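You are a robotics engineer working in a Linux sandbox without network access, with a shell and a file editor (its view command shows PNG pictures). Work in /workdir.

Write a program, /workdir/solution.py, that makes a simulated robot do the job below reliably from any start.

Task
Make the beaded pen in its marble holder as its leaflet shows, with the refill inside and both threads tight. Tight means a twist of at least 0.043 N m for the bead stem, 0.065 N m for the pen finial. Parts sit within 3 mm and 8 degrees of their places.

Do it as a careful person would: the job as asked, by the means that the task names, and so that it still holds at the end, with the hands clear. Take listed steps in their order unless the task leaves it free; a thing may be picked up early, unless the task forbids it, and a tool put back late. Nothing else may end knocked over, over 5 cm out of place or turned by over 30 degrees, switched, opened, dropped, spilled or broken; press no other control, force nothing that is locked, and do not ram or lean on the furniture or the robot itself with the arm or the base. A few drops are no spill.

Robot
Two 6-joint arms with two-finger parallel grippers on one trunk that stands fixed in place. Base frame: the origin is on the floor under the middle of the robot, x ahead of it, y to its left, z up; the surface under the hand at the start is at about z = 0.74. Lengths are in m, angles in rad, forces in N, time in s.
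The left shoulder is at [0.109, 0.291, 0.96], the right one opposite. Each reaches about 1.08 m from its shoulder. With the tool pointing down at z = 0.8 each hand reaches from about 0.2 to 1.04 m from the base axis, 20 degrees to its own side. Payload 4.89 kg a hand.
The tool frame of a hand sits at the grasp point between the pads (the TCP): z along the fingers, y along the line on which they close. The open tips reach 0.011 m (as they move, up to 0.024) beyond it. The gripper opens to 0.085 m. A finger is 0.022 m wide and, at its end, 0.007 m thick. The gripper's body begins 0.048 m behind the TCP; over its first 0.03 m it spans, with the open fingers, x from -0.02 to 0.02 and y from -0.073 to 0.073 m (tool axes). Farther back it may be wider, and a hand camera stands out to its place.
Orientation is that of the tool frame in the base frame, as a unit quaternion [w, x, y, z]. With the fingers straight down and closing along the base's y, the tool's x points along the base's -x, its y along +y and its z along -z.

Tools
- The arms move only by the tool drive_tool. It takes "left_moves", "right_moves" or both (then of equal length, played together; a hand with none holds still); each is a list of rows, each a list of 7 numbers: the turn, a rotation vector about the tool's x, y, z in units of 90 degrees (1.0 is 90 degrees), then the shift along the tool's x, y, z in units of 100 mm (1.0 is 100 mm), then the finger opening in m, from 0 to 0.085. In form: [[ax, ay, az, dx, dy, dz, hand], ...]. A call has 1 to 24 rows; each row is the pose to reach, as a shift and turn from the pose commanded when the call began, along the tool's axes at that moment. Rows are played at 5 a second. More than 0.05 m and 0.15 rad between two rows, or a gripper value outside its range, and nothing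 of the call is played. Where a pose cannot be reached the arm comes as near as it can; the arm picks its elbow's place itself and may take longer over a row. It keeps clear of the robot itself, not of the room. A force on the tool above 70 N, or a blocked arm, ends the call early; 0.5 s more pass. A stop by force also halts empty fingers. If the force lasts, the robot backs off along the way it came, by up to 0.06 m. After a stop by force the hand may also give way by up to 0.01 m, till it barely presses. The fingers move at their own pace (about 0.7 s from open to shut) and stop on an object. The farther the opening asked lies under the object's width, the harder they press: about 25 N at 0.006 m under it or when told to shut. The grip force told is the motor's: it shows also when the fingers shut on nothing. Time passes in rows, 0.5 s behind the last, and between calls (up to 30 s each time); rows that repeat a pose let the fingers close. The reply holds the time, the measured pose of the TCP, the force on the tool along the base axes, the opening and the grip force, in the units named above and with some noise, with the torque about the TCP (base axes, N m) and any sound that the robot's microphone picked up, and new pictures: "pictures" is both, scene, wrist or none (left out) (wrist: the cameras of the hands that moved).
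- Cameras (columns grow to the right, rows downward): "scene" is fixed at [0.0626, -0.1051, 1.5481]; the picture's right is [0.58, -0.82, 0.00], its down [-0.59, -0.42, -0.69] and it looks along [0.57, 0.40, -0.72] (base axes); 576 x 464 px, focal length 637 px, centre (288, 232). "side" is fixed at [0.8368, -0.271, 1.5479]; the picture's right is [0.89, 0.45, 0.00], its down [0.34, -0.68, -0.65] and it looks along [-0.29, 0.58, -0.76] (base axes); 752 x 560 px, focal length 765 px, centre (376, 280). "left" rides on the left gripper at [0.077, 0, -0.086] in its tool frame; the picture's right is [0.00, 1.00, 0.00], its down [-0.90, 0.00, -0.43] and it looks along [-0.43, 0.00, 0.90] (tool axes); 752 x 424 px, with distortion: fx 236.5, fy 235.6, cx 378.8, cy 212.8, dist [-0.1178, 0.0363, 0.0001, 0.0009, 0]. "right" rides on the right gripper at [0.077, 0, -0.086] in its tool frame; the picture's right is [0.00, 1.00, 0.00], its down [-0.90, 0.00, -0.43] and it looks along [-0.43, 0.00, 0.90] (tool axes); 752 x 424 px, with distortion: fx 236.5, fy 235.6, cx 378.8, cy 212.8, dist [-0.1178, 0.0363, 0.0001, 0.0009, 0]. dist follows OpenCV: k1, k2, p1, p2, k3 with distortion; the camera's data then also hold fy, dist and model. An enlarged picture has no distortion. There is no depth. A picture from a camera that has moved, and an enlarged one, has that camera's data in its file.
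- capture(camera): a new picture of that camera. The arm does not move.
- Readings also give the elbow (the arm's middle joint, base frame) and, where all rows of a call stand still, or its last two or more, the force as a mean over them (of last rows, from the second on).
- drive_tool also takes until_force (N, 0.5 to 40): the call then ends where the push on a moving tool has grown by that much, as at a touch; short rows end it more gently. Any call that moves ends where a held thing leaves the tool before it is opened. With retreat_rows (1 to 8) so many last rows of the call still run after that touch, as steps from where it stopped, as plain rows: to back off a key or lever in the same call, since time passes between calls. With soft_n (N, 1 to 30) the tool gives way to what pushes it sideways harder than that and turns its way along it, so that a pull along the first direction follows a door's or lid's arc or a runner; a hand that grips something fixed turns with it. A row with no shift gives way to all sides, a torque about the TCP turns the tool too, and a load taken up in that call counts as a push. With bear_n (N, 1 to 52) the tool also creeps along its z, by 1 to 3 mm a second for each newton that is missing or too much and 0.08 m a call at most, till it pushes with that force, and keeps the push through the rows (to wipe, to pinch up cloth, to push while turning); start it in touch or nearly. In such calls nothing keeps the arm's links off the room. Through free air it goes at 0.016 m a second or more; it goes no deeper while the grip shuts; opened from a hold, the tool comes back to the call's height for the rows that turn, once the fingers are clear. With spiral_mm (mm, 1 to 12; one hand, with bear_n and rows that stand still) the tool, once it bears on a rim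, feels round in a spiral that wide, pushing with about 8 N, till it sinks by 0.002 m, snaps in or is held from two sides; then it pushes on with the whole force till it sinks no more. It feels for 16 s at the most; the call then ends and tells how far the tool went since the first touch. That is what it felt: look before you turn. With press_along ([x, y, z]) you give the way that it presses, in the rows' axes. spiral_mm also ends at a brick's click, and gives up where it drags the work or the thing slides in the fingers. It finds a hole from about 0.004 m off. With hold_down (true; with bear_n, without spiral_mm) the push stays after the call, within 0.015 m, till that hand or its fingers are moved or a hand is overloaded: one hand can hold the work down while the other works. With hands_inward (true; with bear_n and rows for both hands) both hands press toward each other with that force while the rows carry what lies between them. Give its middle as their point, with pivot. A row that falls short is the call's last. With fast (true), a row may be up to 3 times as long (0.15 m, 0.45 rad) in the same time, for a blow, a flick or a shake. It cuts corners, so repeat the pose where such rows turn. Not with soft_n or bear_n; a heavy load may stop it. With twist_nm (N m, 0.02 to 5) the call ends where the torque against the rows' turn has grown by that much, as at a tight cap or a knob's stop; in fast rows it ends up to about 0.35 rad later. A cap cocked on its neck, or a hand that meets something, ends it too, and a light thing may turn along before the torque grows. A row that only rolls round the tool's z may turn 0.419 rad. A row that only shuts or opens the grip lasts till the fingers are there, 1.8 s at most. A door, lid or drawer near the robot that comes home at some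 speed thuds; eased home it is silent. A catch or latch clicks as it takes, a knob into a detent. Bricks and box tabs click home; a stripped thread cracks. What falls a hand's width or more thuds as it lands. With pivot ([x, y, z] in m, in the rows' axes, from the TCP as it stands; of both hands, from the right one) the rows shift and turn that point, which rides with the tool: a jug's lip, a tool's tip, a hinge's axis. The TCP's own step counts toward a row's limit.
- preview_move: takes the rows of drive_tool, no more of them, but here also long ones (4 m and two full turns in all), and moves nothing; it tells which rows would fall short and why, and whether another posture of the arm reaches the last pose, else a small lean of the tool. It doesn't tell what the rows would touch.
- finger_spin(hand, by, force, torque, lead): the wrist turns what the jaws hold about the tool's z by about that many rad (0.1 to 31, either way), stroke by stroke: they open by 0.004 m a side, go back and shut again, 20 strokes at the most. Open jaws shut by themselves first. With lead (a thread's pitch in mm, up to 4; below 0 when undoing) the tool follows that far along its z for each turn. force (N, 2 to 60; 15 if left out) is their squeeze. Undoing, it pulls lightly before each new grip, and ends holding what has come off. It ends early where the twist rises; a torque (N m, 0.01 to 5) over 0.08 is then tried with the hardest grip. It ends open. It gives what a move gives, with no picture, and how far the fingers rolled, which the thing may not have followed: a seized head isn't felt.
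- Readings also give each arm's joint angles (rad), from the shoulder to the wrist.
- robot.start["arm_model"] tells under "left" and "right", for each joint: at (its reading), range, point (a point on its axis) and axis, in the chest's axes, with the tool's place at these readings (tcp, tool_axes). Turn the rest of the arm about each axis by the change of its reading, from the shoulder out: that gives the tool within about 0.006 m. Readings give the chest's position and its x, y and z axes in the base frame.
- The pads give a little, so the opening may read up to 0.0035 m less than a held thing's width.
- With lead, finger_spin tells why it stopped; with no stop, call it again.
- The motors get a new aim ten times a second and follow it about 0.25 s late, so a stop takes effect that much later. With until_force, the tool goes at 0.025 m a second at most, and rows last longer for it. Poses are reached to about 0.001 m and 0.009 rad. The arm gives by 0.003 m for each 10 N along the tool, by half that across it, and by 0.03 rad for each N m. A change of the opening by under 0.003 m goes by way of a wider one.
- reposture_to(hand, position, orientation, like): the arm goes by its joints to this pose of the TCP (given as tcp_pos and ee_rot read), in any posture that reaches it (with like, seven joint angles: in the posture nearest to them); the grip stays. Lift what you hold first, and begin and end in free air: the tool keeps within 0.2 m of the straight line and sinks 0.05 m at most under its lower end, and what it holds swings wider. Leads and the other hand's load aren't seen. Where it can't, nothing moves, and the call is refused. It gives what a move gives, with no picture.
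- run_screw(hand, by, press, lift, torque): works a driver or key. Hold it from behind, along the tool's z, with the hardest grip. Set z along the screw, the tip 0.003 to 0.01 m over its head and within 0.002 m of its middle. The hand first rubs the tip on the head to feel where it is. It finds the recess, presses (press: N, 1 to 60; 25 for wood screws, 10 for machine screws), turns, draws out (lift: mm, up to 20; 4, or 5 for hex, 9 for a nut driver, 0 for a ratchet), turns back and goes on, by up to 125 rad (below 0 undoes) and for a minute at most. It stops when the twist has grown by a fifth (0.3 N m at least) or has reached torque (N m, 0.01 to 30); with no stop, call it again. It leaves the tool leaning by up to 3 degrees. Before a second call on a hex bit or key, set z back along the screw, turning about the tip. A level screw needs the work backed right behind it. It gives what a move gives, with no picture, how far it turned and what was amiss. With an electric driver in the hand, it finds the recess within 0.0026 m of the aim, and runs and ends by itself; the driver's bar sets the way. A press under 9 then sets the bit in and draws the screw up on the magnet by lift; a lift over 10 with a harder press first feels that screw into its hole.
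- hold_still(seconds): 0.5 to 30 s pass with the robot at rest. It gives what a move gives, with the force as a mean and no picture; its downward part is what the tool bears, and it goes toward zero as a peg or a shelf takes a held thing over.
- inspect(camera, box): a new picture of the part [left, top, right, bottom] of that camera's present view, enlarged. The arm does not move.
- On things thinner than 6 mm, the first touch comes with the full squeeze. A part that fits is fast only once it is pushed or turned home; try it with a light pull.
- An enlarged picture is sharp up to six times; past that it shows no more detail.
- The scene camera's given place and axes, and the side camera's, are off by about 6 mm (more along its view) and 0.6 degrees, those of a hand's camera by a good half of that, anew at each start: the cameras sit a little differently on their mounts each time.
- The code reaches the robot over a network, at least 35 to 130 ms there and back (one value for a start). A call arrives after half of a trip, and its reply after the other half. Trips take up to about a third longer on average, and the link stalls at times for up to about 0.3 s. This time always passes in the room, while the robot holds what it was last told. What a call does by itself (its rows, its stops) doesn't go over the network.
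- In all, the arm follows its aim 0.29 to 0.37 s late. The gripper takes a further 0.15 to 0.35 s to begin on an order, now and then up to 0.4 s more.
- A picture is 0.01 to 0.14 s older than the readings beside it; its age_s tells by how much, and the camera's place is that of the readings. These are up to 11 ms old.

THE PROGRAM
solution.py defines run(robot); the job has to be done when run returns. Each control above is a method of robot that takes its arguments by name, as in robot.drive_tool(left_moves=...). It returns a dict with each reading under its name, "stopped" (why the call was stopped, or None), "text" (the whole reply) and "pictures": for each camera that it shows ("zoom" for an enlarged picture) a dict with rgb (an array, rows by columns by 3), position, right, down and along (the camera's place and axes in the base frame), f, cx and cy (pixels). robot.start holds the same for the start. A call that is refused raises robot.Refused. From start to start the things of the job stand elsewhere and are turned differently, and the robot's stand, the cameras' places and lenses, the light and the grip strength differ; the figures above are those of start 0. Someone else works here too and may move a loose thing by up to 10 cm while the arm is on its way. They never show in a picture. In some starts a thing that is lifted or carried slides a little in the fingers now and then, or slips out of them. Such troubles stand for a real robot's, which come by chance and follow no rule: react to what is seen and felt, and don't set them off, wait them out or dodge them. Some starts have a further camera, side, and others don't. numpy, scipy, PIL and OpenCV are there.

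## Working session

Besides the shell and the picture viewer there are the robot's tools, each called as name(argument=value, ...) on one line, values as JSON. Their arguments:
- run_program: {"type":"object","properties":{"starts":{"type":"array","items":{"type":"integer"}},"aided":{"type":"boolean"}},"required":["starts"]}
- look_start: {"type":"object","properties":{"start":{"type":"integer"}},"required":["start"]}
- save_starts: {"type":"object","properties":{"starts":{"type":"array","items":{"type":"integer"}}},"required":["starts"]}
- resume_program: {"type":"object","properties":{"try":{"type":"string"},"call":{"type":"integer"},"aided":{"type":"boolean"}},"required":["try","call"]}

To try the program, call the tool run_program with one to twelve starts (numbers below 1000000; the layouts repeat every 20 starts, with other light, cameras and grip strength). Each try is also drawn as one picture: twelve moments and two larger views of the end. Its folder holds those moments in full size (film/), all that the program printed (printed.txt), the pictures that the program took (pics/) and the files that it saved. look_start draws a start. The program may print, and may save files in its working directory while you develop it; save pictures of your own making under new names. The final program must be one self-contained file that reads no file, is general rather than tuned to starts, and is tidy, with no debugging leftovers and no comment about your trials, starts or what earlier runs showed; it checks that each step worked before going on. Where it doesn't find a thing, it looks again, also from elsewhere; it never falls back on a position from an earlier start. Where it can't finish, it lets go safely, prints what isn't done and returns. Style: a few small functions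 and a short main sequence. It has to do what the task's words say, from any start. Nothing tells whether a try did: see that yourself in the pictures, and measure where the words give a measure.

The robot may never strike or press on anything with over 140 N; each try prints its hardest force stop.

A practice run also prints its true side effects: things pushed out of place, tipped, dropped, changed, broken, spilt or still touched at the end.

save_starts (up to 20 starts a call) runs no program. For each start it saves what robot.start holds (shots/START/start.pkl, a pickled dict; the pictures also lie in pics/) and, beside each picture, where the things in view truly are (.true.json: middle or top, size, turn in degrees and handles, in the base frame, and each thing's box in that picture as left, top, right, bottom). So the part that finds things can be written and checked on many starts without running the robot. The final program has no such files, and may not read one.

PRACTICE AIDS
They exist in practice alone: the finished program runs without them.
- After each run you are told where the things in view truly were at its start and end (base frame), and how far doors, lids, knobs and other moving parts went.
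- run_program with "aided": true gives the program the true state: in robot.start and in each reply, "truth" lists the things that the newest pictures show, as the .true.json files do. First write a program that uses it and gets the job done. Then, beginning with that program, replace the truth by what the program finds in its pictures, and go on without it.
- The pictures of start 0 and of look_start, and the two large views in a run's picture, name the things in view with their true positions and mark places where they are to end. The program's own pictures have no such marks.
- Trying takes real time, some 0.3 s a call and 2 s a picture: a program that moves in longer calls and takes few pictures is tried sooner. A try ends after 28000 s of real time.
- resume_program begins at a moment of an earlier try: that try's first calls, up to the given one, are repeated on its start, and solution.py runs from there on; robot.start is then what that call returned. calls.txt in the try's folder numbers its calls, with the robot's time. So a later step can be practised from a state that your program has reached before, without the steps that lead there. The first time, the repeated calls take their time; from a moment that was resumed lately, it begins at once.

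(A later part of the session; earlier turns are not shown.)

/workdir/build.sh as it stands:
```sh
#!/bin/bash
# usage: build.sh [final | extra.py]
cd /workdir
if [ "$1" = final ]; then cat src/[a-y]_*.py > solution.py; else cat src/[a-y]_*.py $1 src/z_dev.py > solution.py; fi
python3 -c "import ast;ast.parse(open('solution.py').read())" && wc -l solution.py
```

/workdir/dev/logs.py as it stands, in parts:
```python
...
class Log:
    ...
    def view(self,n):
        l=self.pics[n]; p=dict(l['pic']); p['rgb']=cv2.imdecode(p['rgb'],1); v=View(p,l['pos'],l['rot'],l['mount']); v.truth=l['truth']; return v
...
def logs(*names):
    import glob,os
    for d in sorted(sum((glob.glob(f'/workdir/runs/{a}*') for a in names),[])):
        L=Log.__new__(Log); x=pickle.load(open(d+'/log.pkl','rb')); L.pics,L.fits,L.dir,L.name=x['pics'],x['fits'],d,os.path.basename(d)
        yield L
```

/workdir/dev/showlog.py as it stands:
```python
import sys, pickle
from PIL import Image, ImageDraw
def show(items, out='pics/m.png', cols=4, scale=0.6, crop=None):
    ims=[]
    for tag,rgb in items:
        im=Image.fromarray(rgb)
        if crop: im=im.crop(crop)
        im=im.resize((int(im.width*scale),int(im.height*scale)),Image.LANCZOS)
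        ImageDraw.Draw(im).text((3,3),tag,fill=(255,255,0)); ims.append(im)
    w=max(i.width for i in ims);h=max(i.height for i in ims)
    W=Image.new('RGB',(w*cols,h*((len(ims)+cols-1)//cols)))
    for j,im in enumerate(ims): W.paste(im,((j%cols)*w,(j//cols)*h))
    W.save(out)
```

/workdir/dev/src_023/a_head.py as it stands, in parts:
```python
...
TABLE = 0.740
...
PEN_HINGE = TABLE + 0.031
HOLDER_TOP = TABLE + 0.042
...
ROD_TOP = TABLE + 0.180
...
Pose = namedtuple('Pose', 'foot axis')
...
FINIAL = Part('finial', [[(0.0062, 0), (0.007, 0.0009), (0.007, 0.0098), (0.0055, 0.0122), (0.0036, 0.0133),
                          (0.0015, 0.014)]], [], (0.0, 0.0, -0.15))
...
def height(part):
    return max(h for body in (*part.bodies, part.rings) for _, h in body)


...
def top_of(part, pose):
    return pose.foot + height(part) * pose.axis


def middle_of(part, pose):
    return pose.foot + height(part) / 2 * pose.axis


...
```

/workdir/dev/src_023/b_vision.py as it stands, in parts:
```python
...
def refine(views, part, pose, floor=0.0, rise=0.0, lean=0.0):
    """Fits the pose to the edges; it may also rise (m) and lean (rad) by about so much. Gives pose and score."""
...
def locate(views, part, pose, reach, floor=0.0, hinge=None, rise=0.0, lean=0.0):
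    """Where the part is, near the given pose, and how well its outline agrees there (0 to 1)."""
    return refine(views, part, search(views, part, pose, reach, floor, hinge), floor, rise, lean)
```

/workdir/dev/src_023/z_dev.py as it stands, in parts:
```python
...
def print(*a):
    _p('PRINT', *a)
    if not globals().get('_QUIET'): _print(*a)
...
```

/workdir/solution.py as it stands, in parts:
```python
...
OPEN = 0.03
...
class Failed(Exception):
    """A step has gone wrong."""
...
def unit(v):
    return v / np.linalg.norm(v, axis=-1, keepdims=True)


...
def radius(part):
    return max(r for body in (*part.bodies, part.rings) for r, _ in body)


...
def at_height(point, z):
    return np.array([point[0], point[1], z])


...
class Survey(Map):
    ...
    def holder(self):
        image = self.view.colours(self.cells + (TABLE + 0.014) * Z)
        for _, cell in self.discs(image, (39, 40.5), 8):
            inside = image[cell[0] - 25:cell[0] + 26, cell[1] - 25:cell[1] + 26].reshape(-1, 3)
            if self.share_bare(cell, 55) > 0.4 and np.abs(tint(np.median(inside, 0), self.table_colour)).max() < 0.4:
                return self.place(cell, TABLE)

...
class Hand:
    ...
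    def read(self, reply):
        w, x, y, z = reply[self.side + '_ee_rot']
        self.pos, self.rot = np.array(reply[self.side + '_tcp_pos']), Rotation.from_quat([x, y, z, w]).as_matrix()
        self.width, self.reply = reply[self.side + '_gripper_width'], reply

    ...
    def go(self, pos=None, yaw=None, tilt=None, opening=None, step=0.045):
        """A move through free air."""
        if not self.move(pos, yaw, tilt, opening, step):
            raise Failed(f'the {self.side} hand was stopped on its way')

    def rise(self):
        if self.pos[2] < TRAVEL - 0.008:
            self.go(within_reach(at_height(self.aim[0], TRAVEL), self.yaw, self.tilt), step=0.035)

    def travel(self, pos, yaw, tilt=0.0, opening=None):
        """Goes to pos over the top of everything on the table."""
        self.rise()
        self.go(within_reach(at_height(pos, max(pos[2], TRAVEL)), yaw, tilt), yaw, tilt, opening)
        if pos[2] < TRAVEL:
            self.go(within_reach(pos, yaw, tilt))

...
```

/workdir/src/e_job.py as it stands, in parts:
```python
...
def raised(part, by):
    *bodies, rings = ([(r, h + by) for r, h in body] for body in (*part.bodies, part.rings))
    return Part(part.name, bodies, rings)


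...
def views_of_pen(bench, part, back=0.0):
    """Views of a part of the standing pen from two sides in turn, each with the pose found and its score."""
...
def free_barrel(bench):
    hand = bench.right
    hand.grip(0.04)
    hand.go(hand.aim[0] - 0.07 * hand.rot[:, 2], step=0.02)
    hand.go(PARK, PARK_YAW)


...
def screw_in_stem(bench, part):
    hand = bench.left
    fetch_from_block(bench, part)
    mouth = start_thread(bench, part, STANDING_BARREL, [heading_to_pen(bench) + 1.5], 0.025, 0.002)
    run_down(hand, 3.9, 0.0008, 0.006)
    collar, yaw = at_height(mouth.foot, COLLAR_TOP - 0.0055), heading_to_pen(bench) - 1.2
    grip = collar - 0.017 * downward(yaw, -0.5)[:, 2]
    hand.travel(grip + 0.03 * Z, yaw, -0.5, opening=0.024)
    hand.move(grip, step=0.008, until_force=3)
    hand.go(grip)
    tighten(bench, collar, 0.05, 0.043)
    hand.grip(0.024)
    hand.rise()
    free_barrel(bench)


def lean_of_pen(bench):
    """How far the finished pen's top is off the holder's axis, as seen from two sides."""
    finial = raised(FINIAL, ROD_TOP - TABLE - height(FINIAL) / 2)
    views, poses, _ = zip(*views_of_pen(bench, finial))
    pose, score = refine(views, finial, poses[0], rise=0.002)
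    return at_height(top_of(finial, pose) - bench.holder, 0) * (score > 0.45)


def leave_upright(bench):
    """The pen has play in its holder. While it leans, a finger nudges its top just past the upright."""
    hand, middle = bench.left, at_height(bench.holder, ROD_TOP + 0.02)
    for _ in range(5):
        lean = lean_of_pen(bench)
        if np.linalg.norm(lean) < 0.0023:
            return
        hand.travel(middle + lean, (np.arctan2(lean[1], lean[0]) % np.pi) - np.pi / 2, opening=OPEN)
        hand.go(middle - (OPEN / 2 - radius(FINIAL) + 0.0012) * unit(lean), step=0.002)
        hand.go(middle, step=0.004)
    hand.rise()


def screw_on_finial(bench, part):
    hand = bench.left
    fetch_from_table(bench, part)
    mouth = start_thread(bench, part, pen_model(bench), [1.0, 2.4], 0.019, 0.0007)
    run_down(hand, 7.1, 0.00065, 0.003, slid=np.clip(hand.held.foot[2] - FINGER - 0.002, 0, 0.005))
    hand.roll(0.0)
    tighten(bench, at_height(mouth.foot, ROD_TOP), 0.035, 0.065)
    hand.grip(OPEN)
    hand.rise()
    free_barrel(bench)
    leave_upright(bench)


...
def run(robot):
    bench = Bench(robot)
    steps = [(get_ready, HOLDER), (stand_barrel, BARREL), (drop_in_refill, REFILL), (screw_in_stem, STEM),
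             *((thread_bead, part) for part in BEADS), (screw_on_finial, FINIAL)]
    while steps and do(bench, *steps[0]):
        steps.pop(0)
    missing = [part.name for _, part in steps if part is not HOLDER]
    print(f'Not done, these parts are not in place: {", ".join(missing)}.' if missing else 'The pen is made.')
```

```bash
cd /workdir && cat > dev/leanscore.py <<'E'
import sys
sys.path.insert(0,'/workdir/dev')
from logs import *
finial = raised(FINIAL, ROD_TOP - TABLE - height(FINIAL) / 2)
for L in logs(*sys.argv[1:]):
    F=[f for f in L.fits if f['by']=='views_of_pen' and f['part'][0]=='finial']
    S=[];E=[];D=[]
    for a,b in zip(F[::2],F[1::2]):
        views=[L.view(a['views'][0]),L.view(b['views'][0])]
        pose,score=refine(views,finial,Pose(*a['out']),rise=0.002)
        ma,mb=(middle_of(finial,Pose(*f['out'])) for f in (a,b))
        m=middle_of(finial,pose); h=np.array(a['guess'][0])
        S.append((a['score'],b['score'],score)); D.append([*(ma-mb)[:2]*1e3,pose.foot[2]*1e3-740])
        T=[t for t in views[1].truth if t['name']=='pen finial']
        if T:
            t=np.array(T[0]['centre'][:2])-np.round(h[:2]/0.005)*0.005
            E.append(np.r_[(m-h)[:2]-t,(ma-h)[:2]-t,((ma+mb)/2-h)[:2]-t]*1e3)
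    S=np.array(S);D=np.array(D)
    print(L.name,len(S),'scores min',S.min(0),'med',np.median(S,0),'diff',np.abs(D).max(0),np.median(D,0), *(['err mean',np.mean(E,0),'sd',np.std(E,0)] if E else []))
E
python3 dev/leanscore.py 024 025
```

```text
024_start220 17 scores min [0.68 0.61 0.58] med [0.76 0.73 0.68] diff [2.01 4.29 0.76] [0.26 3.28 0.65] err mean [-2.56  1.74 -2.36  1.56 -2.4   0.68] sd [1.19 2.39 1.19 2.25 1.13 1.47]
024_start222 14 scores min [0.68 0.53 0.57] med [0.74 0.69 0.71] diff [2.54 3.91 0.79] [1.27 1.52 0.61] err mean [-1.98  1.1  -1.81  1.05 -2.23  0.87] sd [1.02 2.49 1.01 2.28 0.94 1.33]
024_start225 20 scores min [0.67 0.59 0.57] med [0.79 0.68 0.71] diff [1.87 3.77 0.72] [-0.51  3.02  0.55] err mean [-2.39  2.43 -2.25  2.2  -2.2   0.96] sd [1.21 1.67 1.18 1.58 1.   0.98]
024_start227 17 scores min [0.62 0.61 0.59] med [0.69 0.77 0.68] diff [3.1  4.89 0.9 ] [ 0.83 -2.95  0.68] err mean [-3.65 -0.69 -3.42 -0.56 -3.78  0.28] sd [0.75 2.14 0.69 1.97 0.79 1.14]
024_start228 19 scores min [0.67 0.59 0.58] med [0.78 0.67 0.66] diff [3.59 5.14 0.87] [0.34 3.2  0.6 ] err mean [-2.94  3.05 -2.77  2.86 -3.07  1.57] sd [1.14 1.67 1.13 1.57 1.2  1.06]
024_start233 11 scores min [0.63 0.63 0.58] med [0.68 0.66 0.61] diff [1.76 4.89 0.86] [0.88 3.43 0.49] err mean [-1.68  0.8  -1.45  0.79 -1.67  0.46] sd [1.53 2.44 1.49 2.32 1.37 1.99]
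025_start240 61 scores min [0.51 0.51 0.34] med [0.7  0.69 0.64] diff [3.48 4.33 0.89] [0.09 0.8  0.59]
025_start245 61 scores min [0.57 0.56 0.62] med [0.8  0.69 0.72] diff [2.22 5.41 0.83] [-0.18  2.99  0.54]
025_start248 61 scores min [0.54 0.55 0.47] med [0.68 0.67 0.64] diff [5.69 5.96 0.94] [2.36 4.2  0.71]
025_start253 61 scores min [0.58 0.52 0.51] med [0.65 0.65 0.59] diff [5.09 7.01 0.95] [0.02 0.66 0.57]
```

```bash
cd /workdir && sed -i 's/middle_of(/top_of(/g' dev/leanscore.py && python3 dev/leanscore.py 024 025
```

```text
024_start220 17 scores min [0.68 0.61 0.58] med [0.76 0.73 0.68] diff [0.82 1.49 0.76] [-0.3  -1.04  0.65] err mean [ 0.34 -0.12  0.55 -0.3   0.63 -0.  ] sd [0.31 0.34 0.36 0.45 0.27 0.39]
024_start222 14 scores min [0.68 0.53 0.57] med [0.74 0.69 0.71] diff [0.77 1.06 0.79] [-0.21 -0.71  0.61] err mean [0.13 0.24 0.3  0.19 0.42 0.32] sd [0.33 0.51 0.32 0.7  0.32 0.52]
024_start225 20 scores min [0.67 0.59 0.57] med [0.79 0.68 0.71] diff [0.59 1.14 0.72] [-0.19 -0.77  0.55] err mean [ 0.48 -0.27  0.62 -0.5   0.66 -0.19] sd [0.37 0.4  0.42 0.47 0.34 0.42]
024_start227 17 scores min [0.62 0.61 0.59] med [0.69 0.77 0.68] diff [1.1 1.2 0.9] [-0.31  0.79  0.68] err mean [0.44 0.34 0.67 0.47 0.77 0.27] sd [0.38 0.47 0.44 0.64 0.33 0.48]
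024_start228 19 scores min [0.67 0.59 0.58] med [0.78 0.67 0.66] diff [0.64 1.38 0.87] [-0.21 -0.82  0.6 ] err mean [ 0.24 -0.37  0.41 -0.57  0.49 -0.21] sd [0.37 0.44 0.41 0.54 0.36 0.51]
024_start233 11 scores min [0.63 0.63 0.58] med [0.68 0.66 0.61] diff [0.54 1.44 0.86] [ 0.04 -0.78  0.49] err mean [0.24 0.06 0.47 0.05 0.47 0.14] sd [0.42 0.48 0.43 0.59 0.4  0.45]
025_start240 61 scores min [0.51 0.51 0.34] med [0.7  0.69 0.64] diff [8.18 6.88 0.89] [-0.09 -0.24  0.59]
025_start245 61 scores min [0.57 0.56 0.62] med [0.8  0.69 0.72] diff [0.63 1.36 0.83] [-0.13 -0.62  0.54]
025_start248 61 scores min [0.54 0.55 0.47] med [0.68 0.67 0.64] diff [1.35 1.47 0.94] [-0.74 -1.08  0.71]
025_start253 61 scores min [0.58 0.52 0.51] med [0.65 0.65 0.59] diff [0.68 1.71 0.95] [-0.04 -0.64  0.57]
```

```bash
cd /workdir && cat > dev/leanscore.py <<'E'
import sys
sys.path.insert(0,'/workdir/dev')
from logs import *
finial = raised(FINIAL, ROD_TOP - TABLE - 0.0064)
for L in logs(*sys.argv[1:]):
    F=[f for f in L.fits if f['by']=='views_of_pen' and f['part'][0]=='finial']
    S=[];E=[];D=[]
    for a,b in zip(F[::2],F[1::2]):
        views=[L.view(a['views'][0]),L.view(b['views'][0])]
        h=np.array(a['guess'][0])
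        pose,score=locate(views,finial,Pose(h,Z),0.007,HOLDER_TOP,PEN_HINGE,rise=0.001,lean=0.01)
        ma,mb=(top_of(finial,Pose(*f['out'])) for f in (a,b))
        m=top_of(finial,pose)
        S.append(score)
        if np.linalg.norm(ma-mb)>0.003 or score<0.5: print('   ',(ma-h)[:2]*1e3,a['score'],(mb-h)[:2]*1e3,b['score'],'joint',(m-h)*1e3,score)
        T=[t for t in views[1].truth if t['name']=='pen finial']
        if T:
            t=np.array(T[0]['centre'][:2])-np.round(h[:2]/0.005)*0.005
            E.append(np.r_[(m-h)[:2]-t]*1e3)
    S=np.array(S)
    print(L.name,len(S),'scores min %.2f med %.2f'%(S.min(0),np.median(S,0)), *(['err mean',np.mean(E,0),'sd',np.std(E,0)] if E else []))
E
python3 dev/leanscore.py 024 025
```

```text
024_start220 17 scores min 0.69 med 0.75 err mean [0.04 0.28] sd [0.24 0.25]
024_start222 14 scores min 0.63 med 0.75 err mean [-0.01  0.39] sd [0.31 0.33]
024_start225 20 scores min 0.69 med 0.76 err mean [0.34 0.16] sd [0.33 0.35]
024_start227 17 scores min 0.63 med 0.74 err mean [0.21 0.2 ] sd [0.35 0.28]
024_start228 19 scores min 0.65 med 0.74 err mean [0.06 0.08] sd [0.3  0.38]
024_start233 11 scores min 0.65 med 0.69 err mean [0.05 0.14] sd [0.41 0.39]
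    [1.66 1.33] 0.7165620172140622 [-5.77 -5.32] 0.5863400611123945 joint [  1.05   1.51 187.7 ] 0.6371534057691182
    [-6.76 -5.45] 0.5956131960897512 [1.18 0.86] 0.6783236500578719 joint [  0.88   1.07 187.56] 0.6304513979916424
    [-5.61 -6.06] 0.582839991049588 [1.89 0.85] 0.6876322533895456 joint [  1.49   1.03 187.64] 0.6302702368549729
    [-6.97 -4.75] 0.5833093656233412 [1.26 1.15] 0.6984065592160581 joint [  0.69   1.49 187.89] 0.6492555374125376
025_start240 61 scores min 0.59 med 0.69
025_start245 61 scores min 0.63 med 0.76
025_start248 61 scores min 0.60 med 0.74
025_start253 61 scores min 0.60 med 0.66
```

```bash
cd /workdir && python3 - <<'E'
s=open('src/e_job.py').read()
old=s[s.index('def lean_of_pen(bench):'):s.index('def screw_on_finial')]
s=s.replace(old,'')
s=s.replace('''    hand.rise()
    free_barrel(bench)
    leave_upright(bench)
''','''    hand.rise()
    free_barrel(bench)


# ---------------------------------------------------------------- the finished pen

FINISHED_PEN = raised(FINIAL, ROD_TOP - TABLE - 0.0064)._replace(name='finished pen')


def lean_of(bench, pen):
    """How far the pen's top is off the holder's axis, seen from two sides."""
    views = [view for view, _, _ in views_of_pen(bench, pen)]
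    pose, score = locate(views, pen, Pose(bench.holder, Z), 0.007, HOLDER_TOP, PEN_HINGE, rise=0.001, lean=0.01)
    if score < 0.45:
        raise Failed('its finial is not seen')
    return at_height(top_of(pen, pose) - bench.holder, 0)


def leave_upright(bench, pen):
    """The pen has play in its holder. While it leans, a finger nudges its top just past the upright."""
    hand, middle = bench.left, at_height(bench.holder, ROD_TOP + 0.02)
    for _ in range(8):
        lean = lean_of(bench, pen)
        if np.linalg.norm(lean) < 0.0026:
            return
        hand.travel(middle + lean, np.arctan2(lean[1], lean[0]) % np.pi - np.pi / 2, opening=OPEN)
        hand.go(middle - (OPEN / 2 - radius(pen) + 0.0021) * unit(lean), step=0.002)
        hand.go(middle, step=0.004)
    raise Failed('it keeps leaning')
''')
s=s.replace('''(screw_on_finial, FINIAL)]''','''(screw_on_finial, FINIAL), (leave_upright, FINISHED_PEN)]''')
s=s.replace("Not done, these parts are not in place:","Not done, these are not in place:")
open('src/e_job.py','w').write(s)
E
tail -75 src/e_job.py; ./build.sh final; awk 'length>120' solution.py
python3 - <<'E'
import ast,re
src=open('/workdir/solution.py').read(); t=ast.parse(src)
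names=set()
for n in ast.walk(t):
    if isinstance(n,(ast.FunctionDef,ast.ClassDef)): names.add(n.name)
    elif isinstance(n,ast.alias): names.add(n.asname or n.name)
    elif isinstance(n,ast.Name) and isinstance(n.ctx,ast.Store): names.add(n.id)
    elif isinstance(n,ast.Attribute) and isinstance(n.ctx,ast.Store): names.add(n.attr)
    elif isinstance(n,ast.arg): names.add(n.arg)
print([n for n in sorted(names) if len(re.findall(r'\b'+re.escape(n)+r'\b',src))<2])
for f in ast.walk(t):
    if isinstance(f,ast.FunctionDef):
        st={n.id for n in ast.walk(f) if isinstance(n,ast.Name) and isinstance(n.ctx,ast.Store)}|{a.arg for a in ast.walk(f) if isinstance(a,ast.arg)}
        ld={n.id for n in ast.walk(f) if isinstance(n,ast.Name) and isinstance(n.ctx,ast.Load)}
        if st-ld-{'_'}: print(f.name,st-ld-{'_'})
print(sorted(((f.end_lineno-f.lineno+1,f.name) for f in ast.walk(t) if isinstance(f,ast.FunctionDef)),reverse=True)[:6])
E
```

```text
    fetch_from_table(bench, part)
    mouth = start_thread(bench, part, pen_model(bench), [1.0, 2.4], 0.019, 0.0007)
    run_down(hand, 7.1, 0.00065, 0.003, slid=np.clip(hand.held.foot[2] - FINGER - 0.002, 0, 0.005))
    hand.roll(0.0)
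    tighten(bench, at_height(mouth.foot, ROD_TOP), 0.035, 0.065)
    hand.grip(OPEN)
    hand.rise()
    free_barrel(bench)


# ---------------------------------------------------------------- the finished pen

FINISHED_PEN = raised(FINIAL, ROD_TOP - TABLE - 0.0064)._replace(name='finished pen')


def lean_of(bench, pen):
    """How far the pen's top is off the holder's axis, seen from two sides."""
    views = [view for view, _, _ in views_of_pen(bench, pen)]
    pose, score = locate(views, pen, Pose(bench.holder, Z), 0.007, HOLDER_TOP, PEN_HINGE, rise=0.001, lean=0.01)
    if score < 0.45:
        raise Failed('its finial is not seen')
    return at_height(top_of(pen, pose) - bench.holder, 0)


def leave_upright(bench, pen):
    """The pen has play in its holder. While it leans, a finger nudges its top just past the upright."""
    hand, middle = bench.left, at_height(bench.holder, ROD_TOP + 0.02)
    for _ in range(8):
        lean = lean_of(bench, pen)
        if np.linalg.norm(lean) < 0.0026:
            return
        hand.travel(middle + lean, np.arctan2(lean[1], lean[0]) % np.pi - np.pi / 2, opening=OPEN)
        hand.go(middle - (OPEN / 2 - radius(pen) + 0.0021) * unit(lean), step=0.002)
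        hand.go(middle, step=0.004)
    raise Failed('it keeps leaning')


# ---------------------------------------------------------------- the job

def let_go(bench):
    """Puts back what the left hand still holds, and takes both hands clear."""
    hand, troubles = bench.left, (Failed, bench.robot.Refused)
    with suppress(*troubles):
        if hand.held:
            hand.set_down(*hand.taken_at)
    with suppress(*troubles):
        hand.release()
        hand.rise()
    with suppress(*troubles):
        if at_pen(bench.right):
            free_barrel(bench)


def do(bench, step, part):
    """Tries a step a few times, looking anew after each mishap; tells whether it is done."""
    for attempt in range(4):
        try:
            if attempt:
                find_holder(bench)
            step(bench, part)
            return True
        except (Failed, bench.robot.Refused) as error:
            print(f'Trouble with the {part.name}: {error}.')
            let_go(bench)
    return False


def run(robot):
    bench = Bench(robot)
    steps = [(get_ready, HOLDER), (stand_barrel, BARREL), (drop_in_refill, REFILL), (screw_in_stem, STEM),
             *((thread_bead, part) for part in BEADS), (screw_on_finial, FINIAL), (leave_upright, FINISHED_PEN)]
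    while steps and do(bench, *steps[0]):
        steps.pop(0)
    missing = [part.name for _, part in steps if part is not HOLDER]
    print(f'Not done, these are not in place: {", ".join(missing)}.' if missing else 'The pen is made.')
1070 solution.py
['run']
discs {'total'}
[(23, 'refine'), (22, 'tighten'), (22, 'sight_target'), (22, 'fit_mount'), (19, 'best_grip'), (18, 'search')]
```

```bash
cd /workdir && python3 - <<'E'
s=open('src/e_job.py').read()
s=s.replace('''        if np.linalg.norm(lean) < 0.0026:
            return
''','''        if np.linalg.norm(lean) < 0.0026:
            return hand.travel(middle + 0.12 * Z, 0.0)
''')
open('src/e_job.py','w').write(s)
E
./build.sh final; grep -n "open(\|pickle\|truth\|print" solution.py
```

```text
1070 solution.py
1058:            print(f'Trouble with the {part.name}: {error}.')
1070:    print(f'Not done, these are not in place: {", ".join(missing)}.' if missing else 'The pen is made.')
```

run_program(starts=[312,313,314,315,316,317,318,319,320,322,325,328])

```text
start 312: the program ran to its end; ended at 578 s after 343 calls; force stops 0; side effects: none; picture: runs/026_start312/film.png
truly, at the start (base frame, m): pen barrel middle [0.681, 0.392, 0.783], turned -106.0 degrees; ink refill middle [0.638, 0.404, 0.777], turned -106.0 degrees; brass spacer bead middle [0.66, 0.329, 0.744], turned -93.0 degrees; teal clay bead middle [0.692, 0.332, 0.745], turned 103.0 degrees; pink clay bead middle [0.548, 0.291, 0.746], turned -24.0 degrees; daisy clay bead middle [0.502, 0.229, 0.748], turned -92.0 degrees; purple clay bead middle [0.562, 0.07, 0.746], turned -142.0 degrees; white clay bead middle [0.628, 0.101, 0.745], turned -29.0 degrees; brass spacer bead middle [0.725, 0.143, 0.744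], turned 67.0 degrees; bead stem middle [0.595, 0.416, 0.818], turned -106.0 degrees; pen finial middle [0.514, 0.182, 0.747], turned -80.0 degrees; earring box middle [0.525, -0.058, 0.749], turned -86.0 degrees; pendant box middle [0.635, -0.058, 0.749], turned -86.0 degrees; pink mailer left inner wall middle [0.543, -0.143, 0.741], turned to -0.0 degrees (shut 90.0, open 0.0); pink mailer left wall top middle [0.543, -0.174, 0.741], turned to -0.0 degrees (shut 90.0, open 0.0); pink mailer left outer wall middle [0.543, -0.205, 0.741], turned to -0.0 degrees (shut 90.0, open 0.0)
truly, at the end (base frame, m): pen barrel middle [0.636, 0.23, 0.785], turned -111.0 degrees; ink refill middle [0.636, 0.23, 0.786], turned -118.0 degrees; brass spacer bead middle [0.636, 0.231, 0.908], turned -25.0 degrees; teal clay bead middle [0.635, 0.231, 0.849], turned -129.0 degrees; pink clay bead middle [0.636, 0.231, 0.86], turned -114.0 degrees; daisy clay bead middle [0.636, 0.23, 0.874], turned -177.0 degrees; purple clay bead middle [0.636, 0.23, 0.888], turned 135.0 degrees; white clay bead middle [0.636, 0.23, 0.899], turned -120.0 degrees; brass spacer bead middle [0.636, 0.23, 0.84], turned -22.0 degrees; bead stem middle [0.636, 0.231, 0.869], turned 17.0 degrees; pen finial middle [0.636, 0.231, 0.92], turned 54.0 degrees; pink mailer left outer wall middle [0.543, -0.205, 0.741], turned to -0.0 degrees (shut 90.0, open 0.0); pink mailer left wall top middle [0.543, -0.174, 0.741], turned to -0.0 degrees (shut 90.0, open 0.0); pink mailer left back ear middle [0.621, -0.214, 0.741], turned to 0.0 degrees (shut 90.0, open 0.0); pink mailer left inner wall middle [0.543, -0.143, 0.741], turned to -0.0 degrees (shut 90.0, open 0.0); pink mailer middle [0.543, -0.315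, 0.741], turned -90.0 degrees
truly, parts that move: pink mailer left inner wall turns from 90 (shut) to 0 (open) degrees: -0 at the start, -0 to -0 on the way, -0 at the end; pink mailer left wall top turns from 90 (shut) to 0 (open) degrees: -0 at the start, -0 to -0 on the way, -0 at the end; pink mailer left outer wall turns from 90 (shut) to 0 (open) degrees: -0 at the start, -0 to -0 on the way, -0 at the end; pink mailer left back ear turns from 90 (shut) to 0 (open) degrees: 0 at the start, 0 to 0 on the way, 0 at the end; pink mailer left front ear turns from 90 (shut) to 0 (open) degrees: -0 at the start, -0 to -0 on the way, -0 at the end
The pen is made.

start 313: the program ran to its end; ended at 164 s after 96 calls; force stops 0; side effects: none; picture: runs/026_start313/film.png
truly, at the start (base frame, m): pen barrel middle [0.784, 0.431, 0.783], turned -60.0 degrees; ink refill middle [0.745, 0.408, 0.777], turned -60.0 degrees; brass spacer bead middle [0.621, 0.303, 0.744], turned 156.0 degrees; teal clay bead middle [0.619, 0.241, 0.745], turned -60.0 degrees; pink clay bead middle [0.726, 0.124, 0.746], turned 34.0 degrees; daisy clay bead middle [0.586, 0.079, 0.748], turned -122.0 degrees; purple clay bead middle [0.703, 0.042, 0.746], turned -70.0 degrees; white clay bead middle [0.534, 0.02, 0.745], turned 57.0 degrees; brass spacer bead middle [0.803, 0.229, 0.744], turned 34.0 degrees; bead stem middle [0.706, 0.386, 0.818], turned -60.0 degrees; pen finial middle [0.66, 0.204, 0.747], turned 21.0 degrees; earring box middle [0.625, -0.058, 0.749], turned -86.0 degrees; pink mailer left inner wall middle [0.643, -0.143, 0.741], turned to -0.0 degrees (shut 90.0, open 0.0); pink mailer left front ear middle [0.565, -0.214,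 0.741], turned to -0.0 degrees (shut 90.0, open 0.0); pink mailer left wall top middle [0.643, -0.174, 0.741], turned to -0.0 degrees (shut 90.0, open 0.0); pink mailer left outer wall middle [0.643, -0.205, 0.741], turned to -0.0 degrees (shut 90.0, open 0.0)
truly, at the end (base frame, m): pen barrel middle [0.784, 0.431, 0.783], turned -60.0 degrees; ink refill middle [0.745, 0.408, 0.777], turned -60.0 degrees; brass spacer bead middle [0.621, 0.303, 0.744], turned 156.0 degrees; teal clay bead middle [0.619, 0.241, 0.745], turned -60.0 degrees; pink clay bead middle [0.726, 0.124, 0.746], turned 34.0 degrees; daisy clay bead middle [0.586, 0.079, 0.748], turned -122.0 degrees; purple clay bead middle [0.703, 0.042, 0.746], turned -70.0 degrees; white clay bead middle [0.534, 0.02, 0.745], turned 57.0 degrees; brass spacer bead middle [0.803, 0.229, 0.744], turned 34.0 degrees; bead stem middle [0.706, 0.386, 0.818], turned -60.0 degrees; pen finial middle [0.66, 0.204, 0.747], turned 21.0 degrees; marble pen holder middle [0.735, 0.23, 0.761], turned -90.0 degrees; pink mailer left front ear middle [0.565, -0.214, 0.741], turned to -0.0 degrees (shut 90.0, open 0.0); pen parts block middle [0.745, 0.408, 0.757], turned -60.0 degrees; pink mailer left outer wall middle [0.643, -0.205, 0.741], turned to -0.0 degrees (shut 90.0, open 0.0); pink mailer left wall top middle [0.643, -0.174, 0.741], turned to -0.0 degrees (shut 90.0, open 0.0)
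truly, parts that move: pink mailer left inner wall turns from 90 (shut) to 0 (open) degrees: -0 at the start, -0 to -0 on the way, -0 at the end; pink mailer left front ear turns from 90 (shut) to 0 (open) degrees: -0 at the start, -0 to -0 on the way, -0 at the end; pink mailer left wall top turns from 90 (shut) to 0 (open) degrees: -0 at the start, -0 to -0 on the way, -0 at the end; pink mailer left outer wall turns from 90 (shut) to 0 (open) degrees: -0 at the start, -0 to -0 on the way, -0 at the end; pink mailer front wall turns from 90 (shut) to 0 (open) degrees: 0 at the start, 0 to 0 on the way, 0 at the end
Trouble with the holder: the views of the holder do not agree.
Trouble with the holder: the views of the holder do not agree.
Trouble with the holder: the views of the holder do not agree.
Trouble with the holder: the views of the holder do not agree.
Not done, these are not in place: barrel, refill, stem, brass bead, teal bead, pink bead, daisy bead, purple bead, white bead, brass bead, finial, finished pen.

start 314: the program ran to its end; ended at 603 s after 348 calls; force stops 0; side effects: none; picture: runs/026_start314/film.png
truly, at the start (base frame, m): pen barrel middle [0.658, 0.454, 0.783], turned -86.0 degrees; ink refill middle [0.613, 0.451, 0.777], turned -86.0 degrees; brass spacer bead middle [0.728, 0.379, 0.744], turned 152.0 degrees; teal clay bead middle [0.519, 0.146, 0.745], turned -85.0 degrees; pink clay bead middle [0.799, 0.292, 0.746], turned -155.0 degrees; daisy clay bead middle [0.614, 0.247, 0.748], turned -124.0 degrees; purple clay bead middle [0.671, 0.359, 0.746], turned 96.0 degrees; white clay bead middle [0.736, 0.411, 0.745], turned 174.0 degrees; brass spacer bead middle [0.567, 0.24, 0.744],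 turned -62.0 degrees; bead stem middle [0.568, 0.447, 0.818], turned -86.0 degrees; pen finial middle [0.502, 0.097, 0.747], turned 65.0 degrees; pen parts block middle [0.613, 0.451, 0.757], turned -86.0 degrees; earring box middle [0.575, -0.008, 0.749], turned -86.0 degrees; pink mailer left inner wall middle [0.593, -0.093, 0.741], turned to -0.0 degrees (shut 90.0, open 0.0); pink mailer left wall top middle [0.593, -0.124, 0.741], turned to -0.0 degrees (shut 90.0, open 0.0); pendant box middle [0.685, -0.008, 0.749], turned -86.0 degrees
truly, at the end (base frame, m): pen barrel middle [0.686, 0.28, 0.785], turned -83.0 degrees; ink refill middle [0.686, 0.28, 0.786], turned -78.0 degrees; brass spacer bead middle [0.686, 0.281, 0.84], turned -115.0 degrees; teal clay bead middle [0.686, 0.28, 0.849], turned -177.0 degrees; pink clay bead middle [0.686, 0.28, 0.86], turned 119.0 degrees; daisy clay bead middle [0.686, 0.28, 0.874], turned 147.0 degrees; purple clay bead middle [0.686, 0.28, 0.888], turned 172.0 degrees; white clay bead middle [0.686, 0.281, 0.899], turned 97.0 degrees; brass spacer bead middle [0.686, 0.281, 0.908], turned -144.0 degrees; bead stem middle [0.686, 0.28, 0.869], turned 69.0 degrees; pen finial middle [0.686, 0.28, 0.92], turned -157.0 degrees; pink mailer middle [0.593, -0.265, 0.741], turned -90.0 degrees; pink mailer front wall middle [0.513, -0.265, 0.741], turned to 0.0 degrees (shut 90.0, open 0.0); pink mailer left front ear middle [0.515, -0.164, 0.741], turned to -0.0 degrees (shut 90.0, open 0.0); pink mailer left outer wall middle [0.593, -0.155, 0.741], turned to -0.0 degrees (shut 90.0, open 0.0); pink mailer left wall top middle [0.593, -0.124, 0.741], turned to -0.0 degrees (shut 90.0, open 0.0)
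truly, parts that move: pink mailer left inner wall turns from 90 (shut) to 0 (open) degrees: -0 at the start, -0 to -0 on the way, -0 at the end; pink mailer left wall top turns from 90 (shut) to 0 (open) degrees: -0 at the start, -0 to -0 on the way, -0 at the end; pink mailer front wall turns from 90 (shut) to 0 (open) degrees: 0 at the start, 0 to 0 on the way, 0 at the end; pink mailer left front ear turns from 90 (shut) to 0 (open) degrees: -0 at the start, -0 to -0 on the way, -0 at the end; pink mailer left outer wall turns from 90 (shut) to 0 (open) degrees: -0 at the start, -0 to -0 on the way, -0 at the end
The pen is made.

start 315: the program ran to its end; ended at 619 s after 385 calls; force stops 0; side effects: none; picture: runs/026_start315/film.png
truly, at the start (base frame, m): pen barrel middle [0.669, 0.345, 0.783], turned -114.0 degrees; ink refill middle [0.628, 0.363, 0.777], turned -114.0 degrees; brass spacer bead middle [0.586, 0.009, 0.744], turned 29.0 degrees; teal clay bead middle [0.57, 0.208, 0.745], turned 156.0 degrees; pink clay bead middle [0.769, 0.232, 0.746], turned 98.0 degrees; daisy clay bead middle [0.624, 0.103, 0.748], turned 33.0 degrees; purple clay bead middle [0.565, 0.26, 0.746], turned 152.0 degrees; white clay bead middle [0.49, 0.133, 0.745], turned -36.0 degrees; brass spacer bead middle [0.631, 0.145, 0.744], turned 97.0 degrees; bead stem middle [0.587, 0.381, 0.818], turned -114.0 degrees; pen finial middle [0.558, 0.076, 0.747], turned 151.0 degrees; pen parts block middle [0.628, 0.363, 0.757], turned -114.0 degrees; marble pen holder middle [0.685, 0.23, 0.761], turned -90.0 degrees; earring box middle [0.575, -0.058, 0.749], turned -86.0 degrees; pink mailer left inner wall middle [0.593, -0.143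, 0.741], turned to -0.0 degrees (shut 90.0, open 0.0); pink mailer left wall top middle [0.593, -0.174, 0.741], turned to -0.0 degrees (shut 90.0, open 0.0)
truly, at the end (base frame, m): pen barrel middle [0.685, 0.229, 0.785], turned -118.0 degrees; ink refill middle [0.685, 0.229, 0.786], turned -115.0 degrees; brass spacer bead middle [0.686, 0.229, 0.84], turned -41.0 degrees; teal clay bead middle [0.685, 0.23, 0.849], turned 40.0 degrees; pink clay bead middle [0.686, 0.229, 0.86], turned 175.0 degrees; daisy clay bead middle [0.686, 0.229, 0.874], turned -50.0 degrees; purple clay bead middle [0.686, 0.229, 0.888], turned 67.0 degrees; white clay bead middle [0.686, 0.229, 0.899], turned -128.0 degrees; brass spacer bead middle [0.686, 0.229, 0.908], turned 4.0 degrees; bead stem middle [0.686, 0.229, 0.869], turned 10.0 degrees; pen finial middle [0.686, 0.229, 0.92], turned -72.0 degrees; pink mailer left outer wall middle [0.593, -0.205, 0.741], turned to -0.0 degrees (shut 90.0, open 0.0); pink mailer left front ear middle [0.515, -0.214, 0.741], turned to -0.0 degrees (shut 90.0, open 0.0); pink mailer left wall top middle [0.593, -0.174, 0.741], turned to -0.0 degrees (shut 90.0, open 0.0); pink mailer left inner wall middle [0.593, -0.143, 0.741], turned to -0.0 degrees (shut 90.0, open 0.0); pink mailer middle [0.593, -0.315, 0.741], turned -90.0 degrees
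truly, parts that move: pink mailer left inner wall turns from 90 (shut) to 0 (open) degrees: -0 at the start, -0 to -0 on the way, -0 at the end; pink mailer left wall top turns from 90 (shut) to 0 (open) degrees: -0 at the start, -0 to -0 on the way, -0 at the end; pink mailer left outer wall turns from 90 (shut) to 0 (open) degrees: -0 at the start, -0 to -0 on the way, -0 at the end; pink mailer left front ear turns from 90 (shut) to 0 (open) degrees: -0 at the start, -0 to -0 on the way, -0 at the end
The pen is made.

start 316: the program ran to its end; ended at 760 s after 444 calls; force stops 0; side effects: none; picture: runs/026_start316/film.png
truly, at the start (base frame, m): pen barrel middle [0.668, 0.403, 0.783], turned -62.0 degrees; ink refill middle [0.629, 0.381, 0.777], turned -62.0 degrees; brass spacer bead middle [0.616, 0.033, 0.744], turned 149.0 degrees; teal clay bead middle [0.664, 0.142, 0.745], turned -142.0 degrees; pink clay bead middle [0.571, 0.153, 0.746], turned -87.0 degrees; daisy clay bead middle [0.566, 0.295, 0.748], turned -83.0 degrees; purple clay bead middle [0.777, 0.099, 0.746], turned -165.0 degrees; white clay bead middle [0.809, 0.152, 0.745], turned 72.0 degrees; brass spacer bead middle [0.561, 0.108, 0.744], turned 115.0 degrees; bead stem middle [0.589, 0.36, 0.818], turned -62.0 degrees; pen finial middle [0.738, 0.153, 0.747], turned 14.0 degrees; pen parts block middle [0.629, 0.381, 0.757], turned -62.0 degrees; earring box middle [0.625, -0.058, 0.749], turned -86.0 degrees; pink mailer left inner wall middle [0.643, -0.143, 0.741], turned to -0.0 degrees (shut 90.0, open 0.0); pink mailer left wall top middle [0.643, -0.174, 0.741], turned to -0.0 degrees (shut 90.0, open 0.0); pink mailer left front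 ear middle [0.565, -0.214, 0.741], turned to -0.0 degrees (shut 90.0, open 0.0)
truly, at the end (base frame, m): pen barrel middle [0.736, 0.23, 0.785], turned -45.0 degrees; ink refill middle [0.736, 0.231, 0.786], turned -43.0 degrees; brass spacer bead middle [0.737, 0.231, 0.908], turned 145.0 degrees; teal clay bead middle [0.736, 0.23, 0.849], turned 133.0 degrees; pink clay bead middle [0.736, 0.23, 0.86], turned -170.0 degrees; daisy clay bead middle [0.736, 0.23, 0.874], turned -166.0 degrees; purple clay bead middle [0.737, 0.231, 0.888], turned 110.0 degrees; white clay bead middle [0.736, 0.231, 0.899], turned -7.0 degrees; brass spacer bead middle [0.736, 0.231, 0.84], turned -143.0 degrees; bead stem middle [0.736, 0.231, 0.869], turned 69.0 degrees; pen finial middle [0.736, 0.231, 0.92], turned 95.0 degrees; pink mailer left front ear middle [0.565, -0.214, 0.741], turned to -0.0 degrees (shut 90.0, open 0.0); pink mailer left outer wall middle [0.643, -0.205, 0.741], turned to -0.0 degrees (shut 90.0, open 0.0); pink mailer front wall middle [0.563, -0.315, 0.741], turned to 0.0 degrees (shut 90.0, open 0.0); pink mailer left wall top middle [0.643, -0.174, 0.741], turned to -0.0 degrees (shut 90.0, open 0.0); pink mailer left inner wall middle [0.643, -0.143, 0.741], turned to -0.0 degrees (shut 90.0, open 0.0)
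truly, parts that move: pink mailer left inner wall turns from 90 (shut) to 0 (open) degrees: -0 at the start, -0 to -0 on the way, -0 at the end; pink mailer left wall top turns from 90 (shut) to 0 (open) degrees: -0 at the start, -0 to -0 on the way, -0 at the end; pink mailer left front ear turns from 90 (shut) to 0 (open) degrees: -0 at the start, -0 to -0 on the way, -0 at the end; pink mailer left outer wall turns from 90 (shut) to 0 (open) degrees: -0 at the start, -0 to -0 on the way, -0 at the end; pink mailer front wall turns from 90 (shut) to 0 (open) degrees: 0 at the start, 0 to 0 on the way, 0 at the end
Trouble with the brass bead: it is not seen on the stem.
Trouble with the brass bead: it slipped out of the fingers.
Trouble with the brass bead: it is not seen on the stem.
The pen is made.

start 317: the program ran to its end; ended at 658 s after 403 calls; force stops 0; side effects: none; picture: runs/026_start317/film.png
truly, at the start (base frame, m): pen barrel middle [0.582, 0.503, 0.783], turned -81.0 degrees; ink refill middle [0.537, 0.496, 0.777], turned -81.0 degrees; brass spacer bead middle [0.512, 0.381, 0.744], turned 90.0 degrees; teal clay bead middle [0.469, 0.282, 0.745], turned -108.0 degrees; pink clay bead middle [0.669, 0.333, 0.746], turned -33.0 degrees; daisy clay bead middle [0.657, 0.246, 0.748], turned 123.0 degrees; purple clay bead middle [0.506, 0.286, 0.746], turned -50.0 degrees; white clay bead middle [0.58, 0.208, 0.745], turned 174.0 degrees; brass spacer bead middle [0.396, 0.323, 0.744], turned 117.0 degrees; bead stem middle [0.493, 0.489, 0.818], turned -81.0 degrees; pen finial middle [0.493, 0.194, 0.747], turned -75.0 degrees; pendant box middle [0.585, 0.042, 0.749], turned -86.0 degrees; earring box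 middle [0.475, 0.042, 0.749], turned -86.0 degrees; pink mailer left inner wall middle [0.493, -0.043, 0.741], turned to -0.0 degrees (shut 90.0, open 0.0); pink mailer left wall top middle [0.493, -0.074, 0.741], turned to -0.0 degrees (shut 90.0, open 0.0); pen parts block middle [0.537, 0.496, 0.757], turned -81.0 degrees
truly, at the end (base frame, m): pen barrel middle [0.586, 0.33, 0.785], turned -72.0 degrees; ink refill middle [0.587, 0.33, 0.786], turned -79.0 degrees; brass spacer bead middle [0.587, 0.331, 0.84], turned 14.0 degrees; teal clay bead middle [0.586, 0.331, 0.849], turned -178.0 degrees; pink clay bead middle [0.587, 0.33, 0.86], turned 51.0 degrees; daisy clay bead middle [0.587, 0.33, 0.874], turned 51.0 degrees; purple clay bead middle [0.587, 0.331, 0.888], turned -118.0 degrees; white clay bead middle [0.587, 0.331, 0.899], turned 116.0 degrees; brass spacer bead middle [0.587, 0.331, 0.908], turned 49.0 degrees; bead stem middle [0.587, 0.331, 0.869], turned 82.0 degrees; pen finial middle [0.588, 0.331, 0.92], turned 66.0 degrees; pink mailer back wall middle [0.573, -0.215, 0.741], turned to -0.0 degrees (shut 90.0, open 0.0); pink mailer middle [0.493, -0.215, 0.741], turned -90.0 degrees; pink mailer lid middle [0.652, -0.215, 0.741], turned to -0.0 degrees (shut 90.0, open 0.0); pink mailer right back ear middle [0.571, -0.316, 0.741], turned to 0.0 degrees (shut 90.0, open 0.0); pink mailer left back ear middle [0.571, -0.114, 0.741], turned to 0.0 degrees (shut 90.0, open 0.0)
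truly, parts that move: pink mailer left inner wall turns from 90 (shut) to 0 (open) degrees: -0 at the start, -0 to -0 on the way, -0 at the end; pink mailer left wall top turns from 90 (shut) to 0 (open) degrees: -0 at the start, -0 to -0 on the way, -0 at the end; pink mailer back wall turns from 90 (shut) to 0 (open) degrees: -0 at the start, -0 to -0 on the way, -0 at the end; pink mailer lid turns from 90 (shut) to 0 (open) degrees: -0 at the start, -0 to -0 on the way, -0 at the end; pink mailer right back ear turns from 90 (shut) to 0 (open) degrees: 0 at the start, 0 to 0 on the way, 0 at the end; pink mailer left back ear turns from 90 (shut) to 0 (open) degrees: 0 at the start, 0 to 0 on the way, 0 at the end
The pen is made.

start 318: the program ran to its end; ended at 690 s after 420 calls; force stops 0; side effects: none; picture: runs/026_start318/film.png
truly, at the start (base frame, m): pen barrel middle [0.681, 0.337, 0.783], turned -80.0 degrees; ink refill middle [0.637, 0.329, 0.777], turned -80.0 degrees; brass spacer bead middle [0.74, 0.299, 0.744], turned -170.0 degrees; teal clay bead middle [0.492, 0.35, 0.745], turned 162.0 degrees; pink clay bead middle [0.559, 0.164, 0.746], turned 40.0 degrees; daisy clay bead middle [0.473, 0.166, 0.748], turned -13.0 degrees; purple clay bead middle [0.673, 0.076, 0.746], turned 153.0 degrees; white clay bead middle [0.568, 0.078, 0.745], turned 61.0 degrees; brass spacer bead middle [0.62, 0.063, 0.744], turned 157.0 degrees; bead stem middle [0.592, 0.321, 0.818], turned -80.0 degrees; pen finial middle [0.523, 0.261, 0.747], turned -46.0 degrees; pen parts block middle [0.637, 0.329, 0.757], turned -80.0 degrees; earring box middle [0.525, -0.058, 0.749], turned -86.0 degrees; pendant box middle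 [0.635, -0.058, 0.749], turned -86.0 degrees; pink mailer left inner wall middle [0.543, -0.143, 0.741], turned to -0.0 degrees (shut 90.0, open 0.0); marble pen holder middle [0.635, 0.23, 0.761], turned -90.0 degrees
truly, at the end (base frame, m): pen barrel middle [0.636, 0.23, 0.785], turned -77.0 degrees; ink refill middle [0.636, 0.23, 0.786], turned -74.0 degrees; brass spacer bead middle [0.638, 0.231, 0.908], turned -97.0 degrees; teal clay bead middle [0.637, 0.23, 0.849], turned 82.0 degrees; pink clay bead middle [0.637, 0.23, 0.86], turned -39.0 degrees; daisy clay bead middle [0.637, 0.231, 0.874], turned -95.0 degrees; purple clay bead middle [0.637, 0.231, 0.888], turned 68.0 degrees; white clay bead middle [0.637, 0.231, 0.899], turned -28.0 degrees; brass spacer bead middle [0.637, 0.231, 0.84], turned 73.0 degrees; bead stem middle [0.637, 0.231, 0.869], turned 71.0 degrees; pen finial middle [0.637, 0.231, 0.92], turned 173.0 degrees; pink mailer left outer wall middle [0.543, -0.205, 0.741], turned to -0.0 degrees (shut 90.0, open 0.0); pink mailer left wall top middle [0.543, -0.174, 0.741], turned to -0.0 degrees (shut 90.0, open 0.0); pink mailer left back ear middle [0.621, -0.214, 0.741], turned to 0.0 degrees (shut 90.0, open 0.0); pink mailer left inner wall middle [0.543, -0.143, 0.741], turned to -0.0 degrees (shut 90.0, open 0.0); pink mailer left front ear middle [0.465, -0.214, 0.741], turned to -0.0 degrees (shut 90.0, open 0.0)
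truly, parts that move: pink mailer left inner wall turns from 90 (shut) to 0 (open) degrees: -0 at the start, -0 to -0 on the way, -0 at the end; pink mailer left outer wall turns from 90 (shut) to 0 (open) degrees: -0 at the start, -0 to -0 on the way, -0 at the end; pink mailer left wall top turns from 90 (shut) to 0 (open) degrees: -0 at the start, -0 to -0 on the way, -0 at the end; pink mailer left back ear turns from 90 (shut) to 0 (open) degrees: 0 at the start, 0 to 0 on the way, 0 at the end; pink mailer left front ear turns from 90 (shut) to 0 (open) degrees: -0 at the start, -0 to -0 on the way, -0 at the end
Trouble with the finished pen: it keeps leaning.
The pen is made.

start 319: the program ran to its end; ended at 604 s after 358 calls; force stops 0; side effects: none; picture: runs/026_start319/film.png
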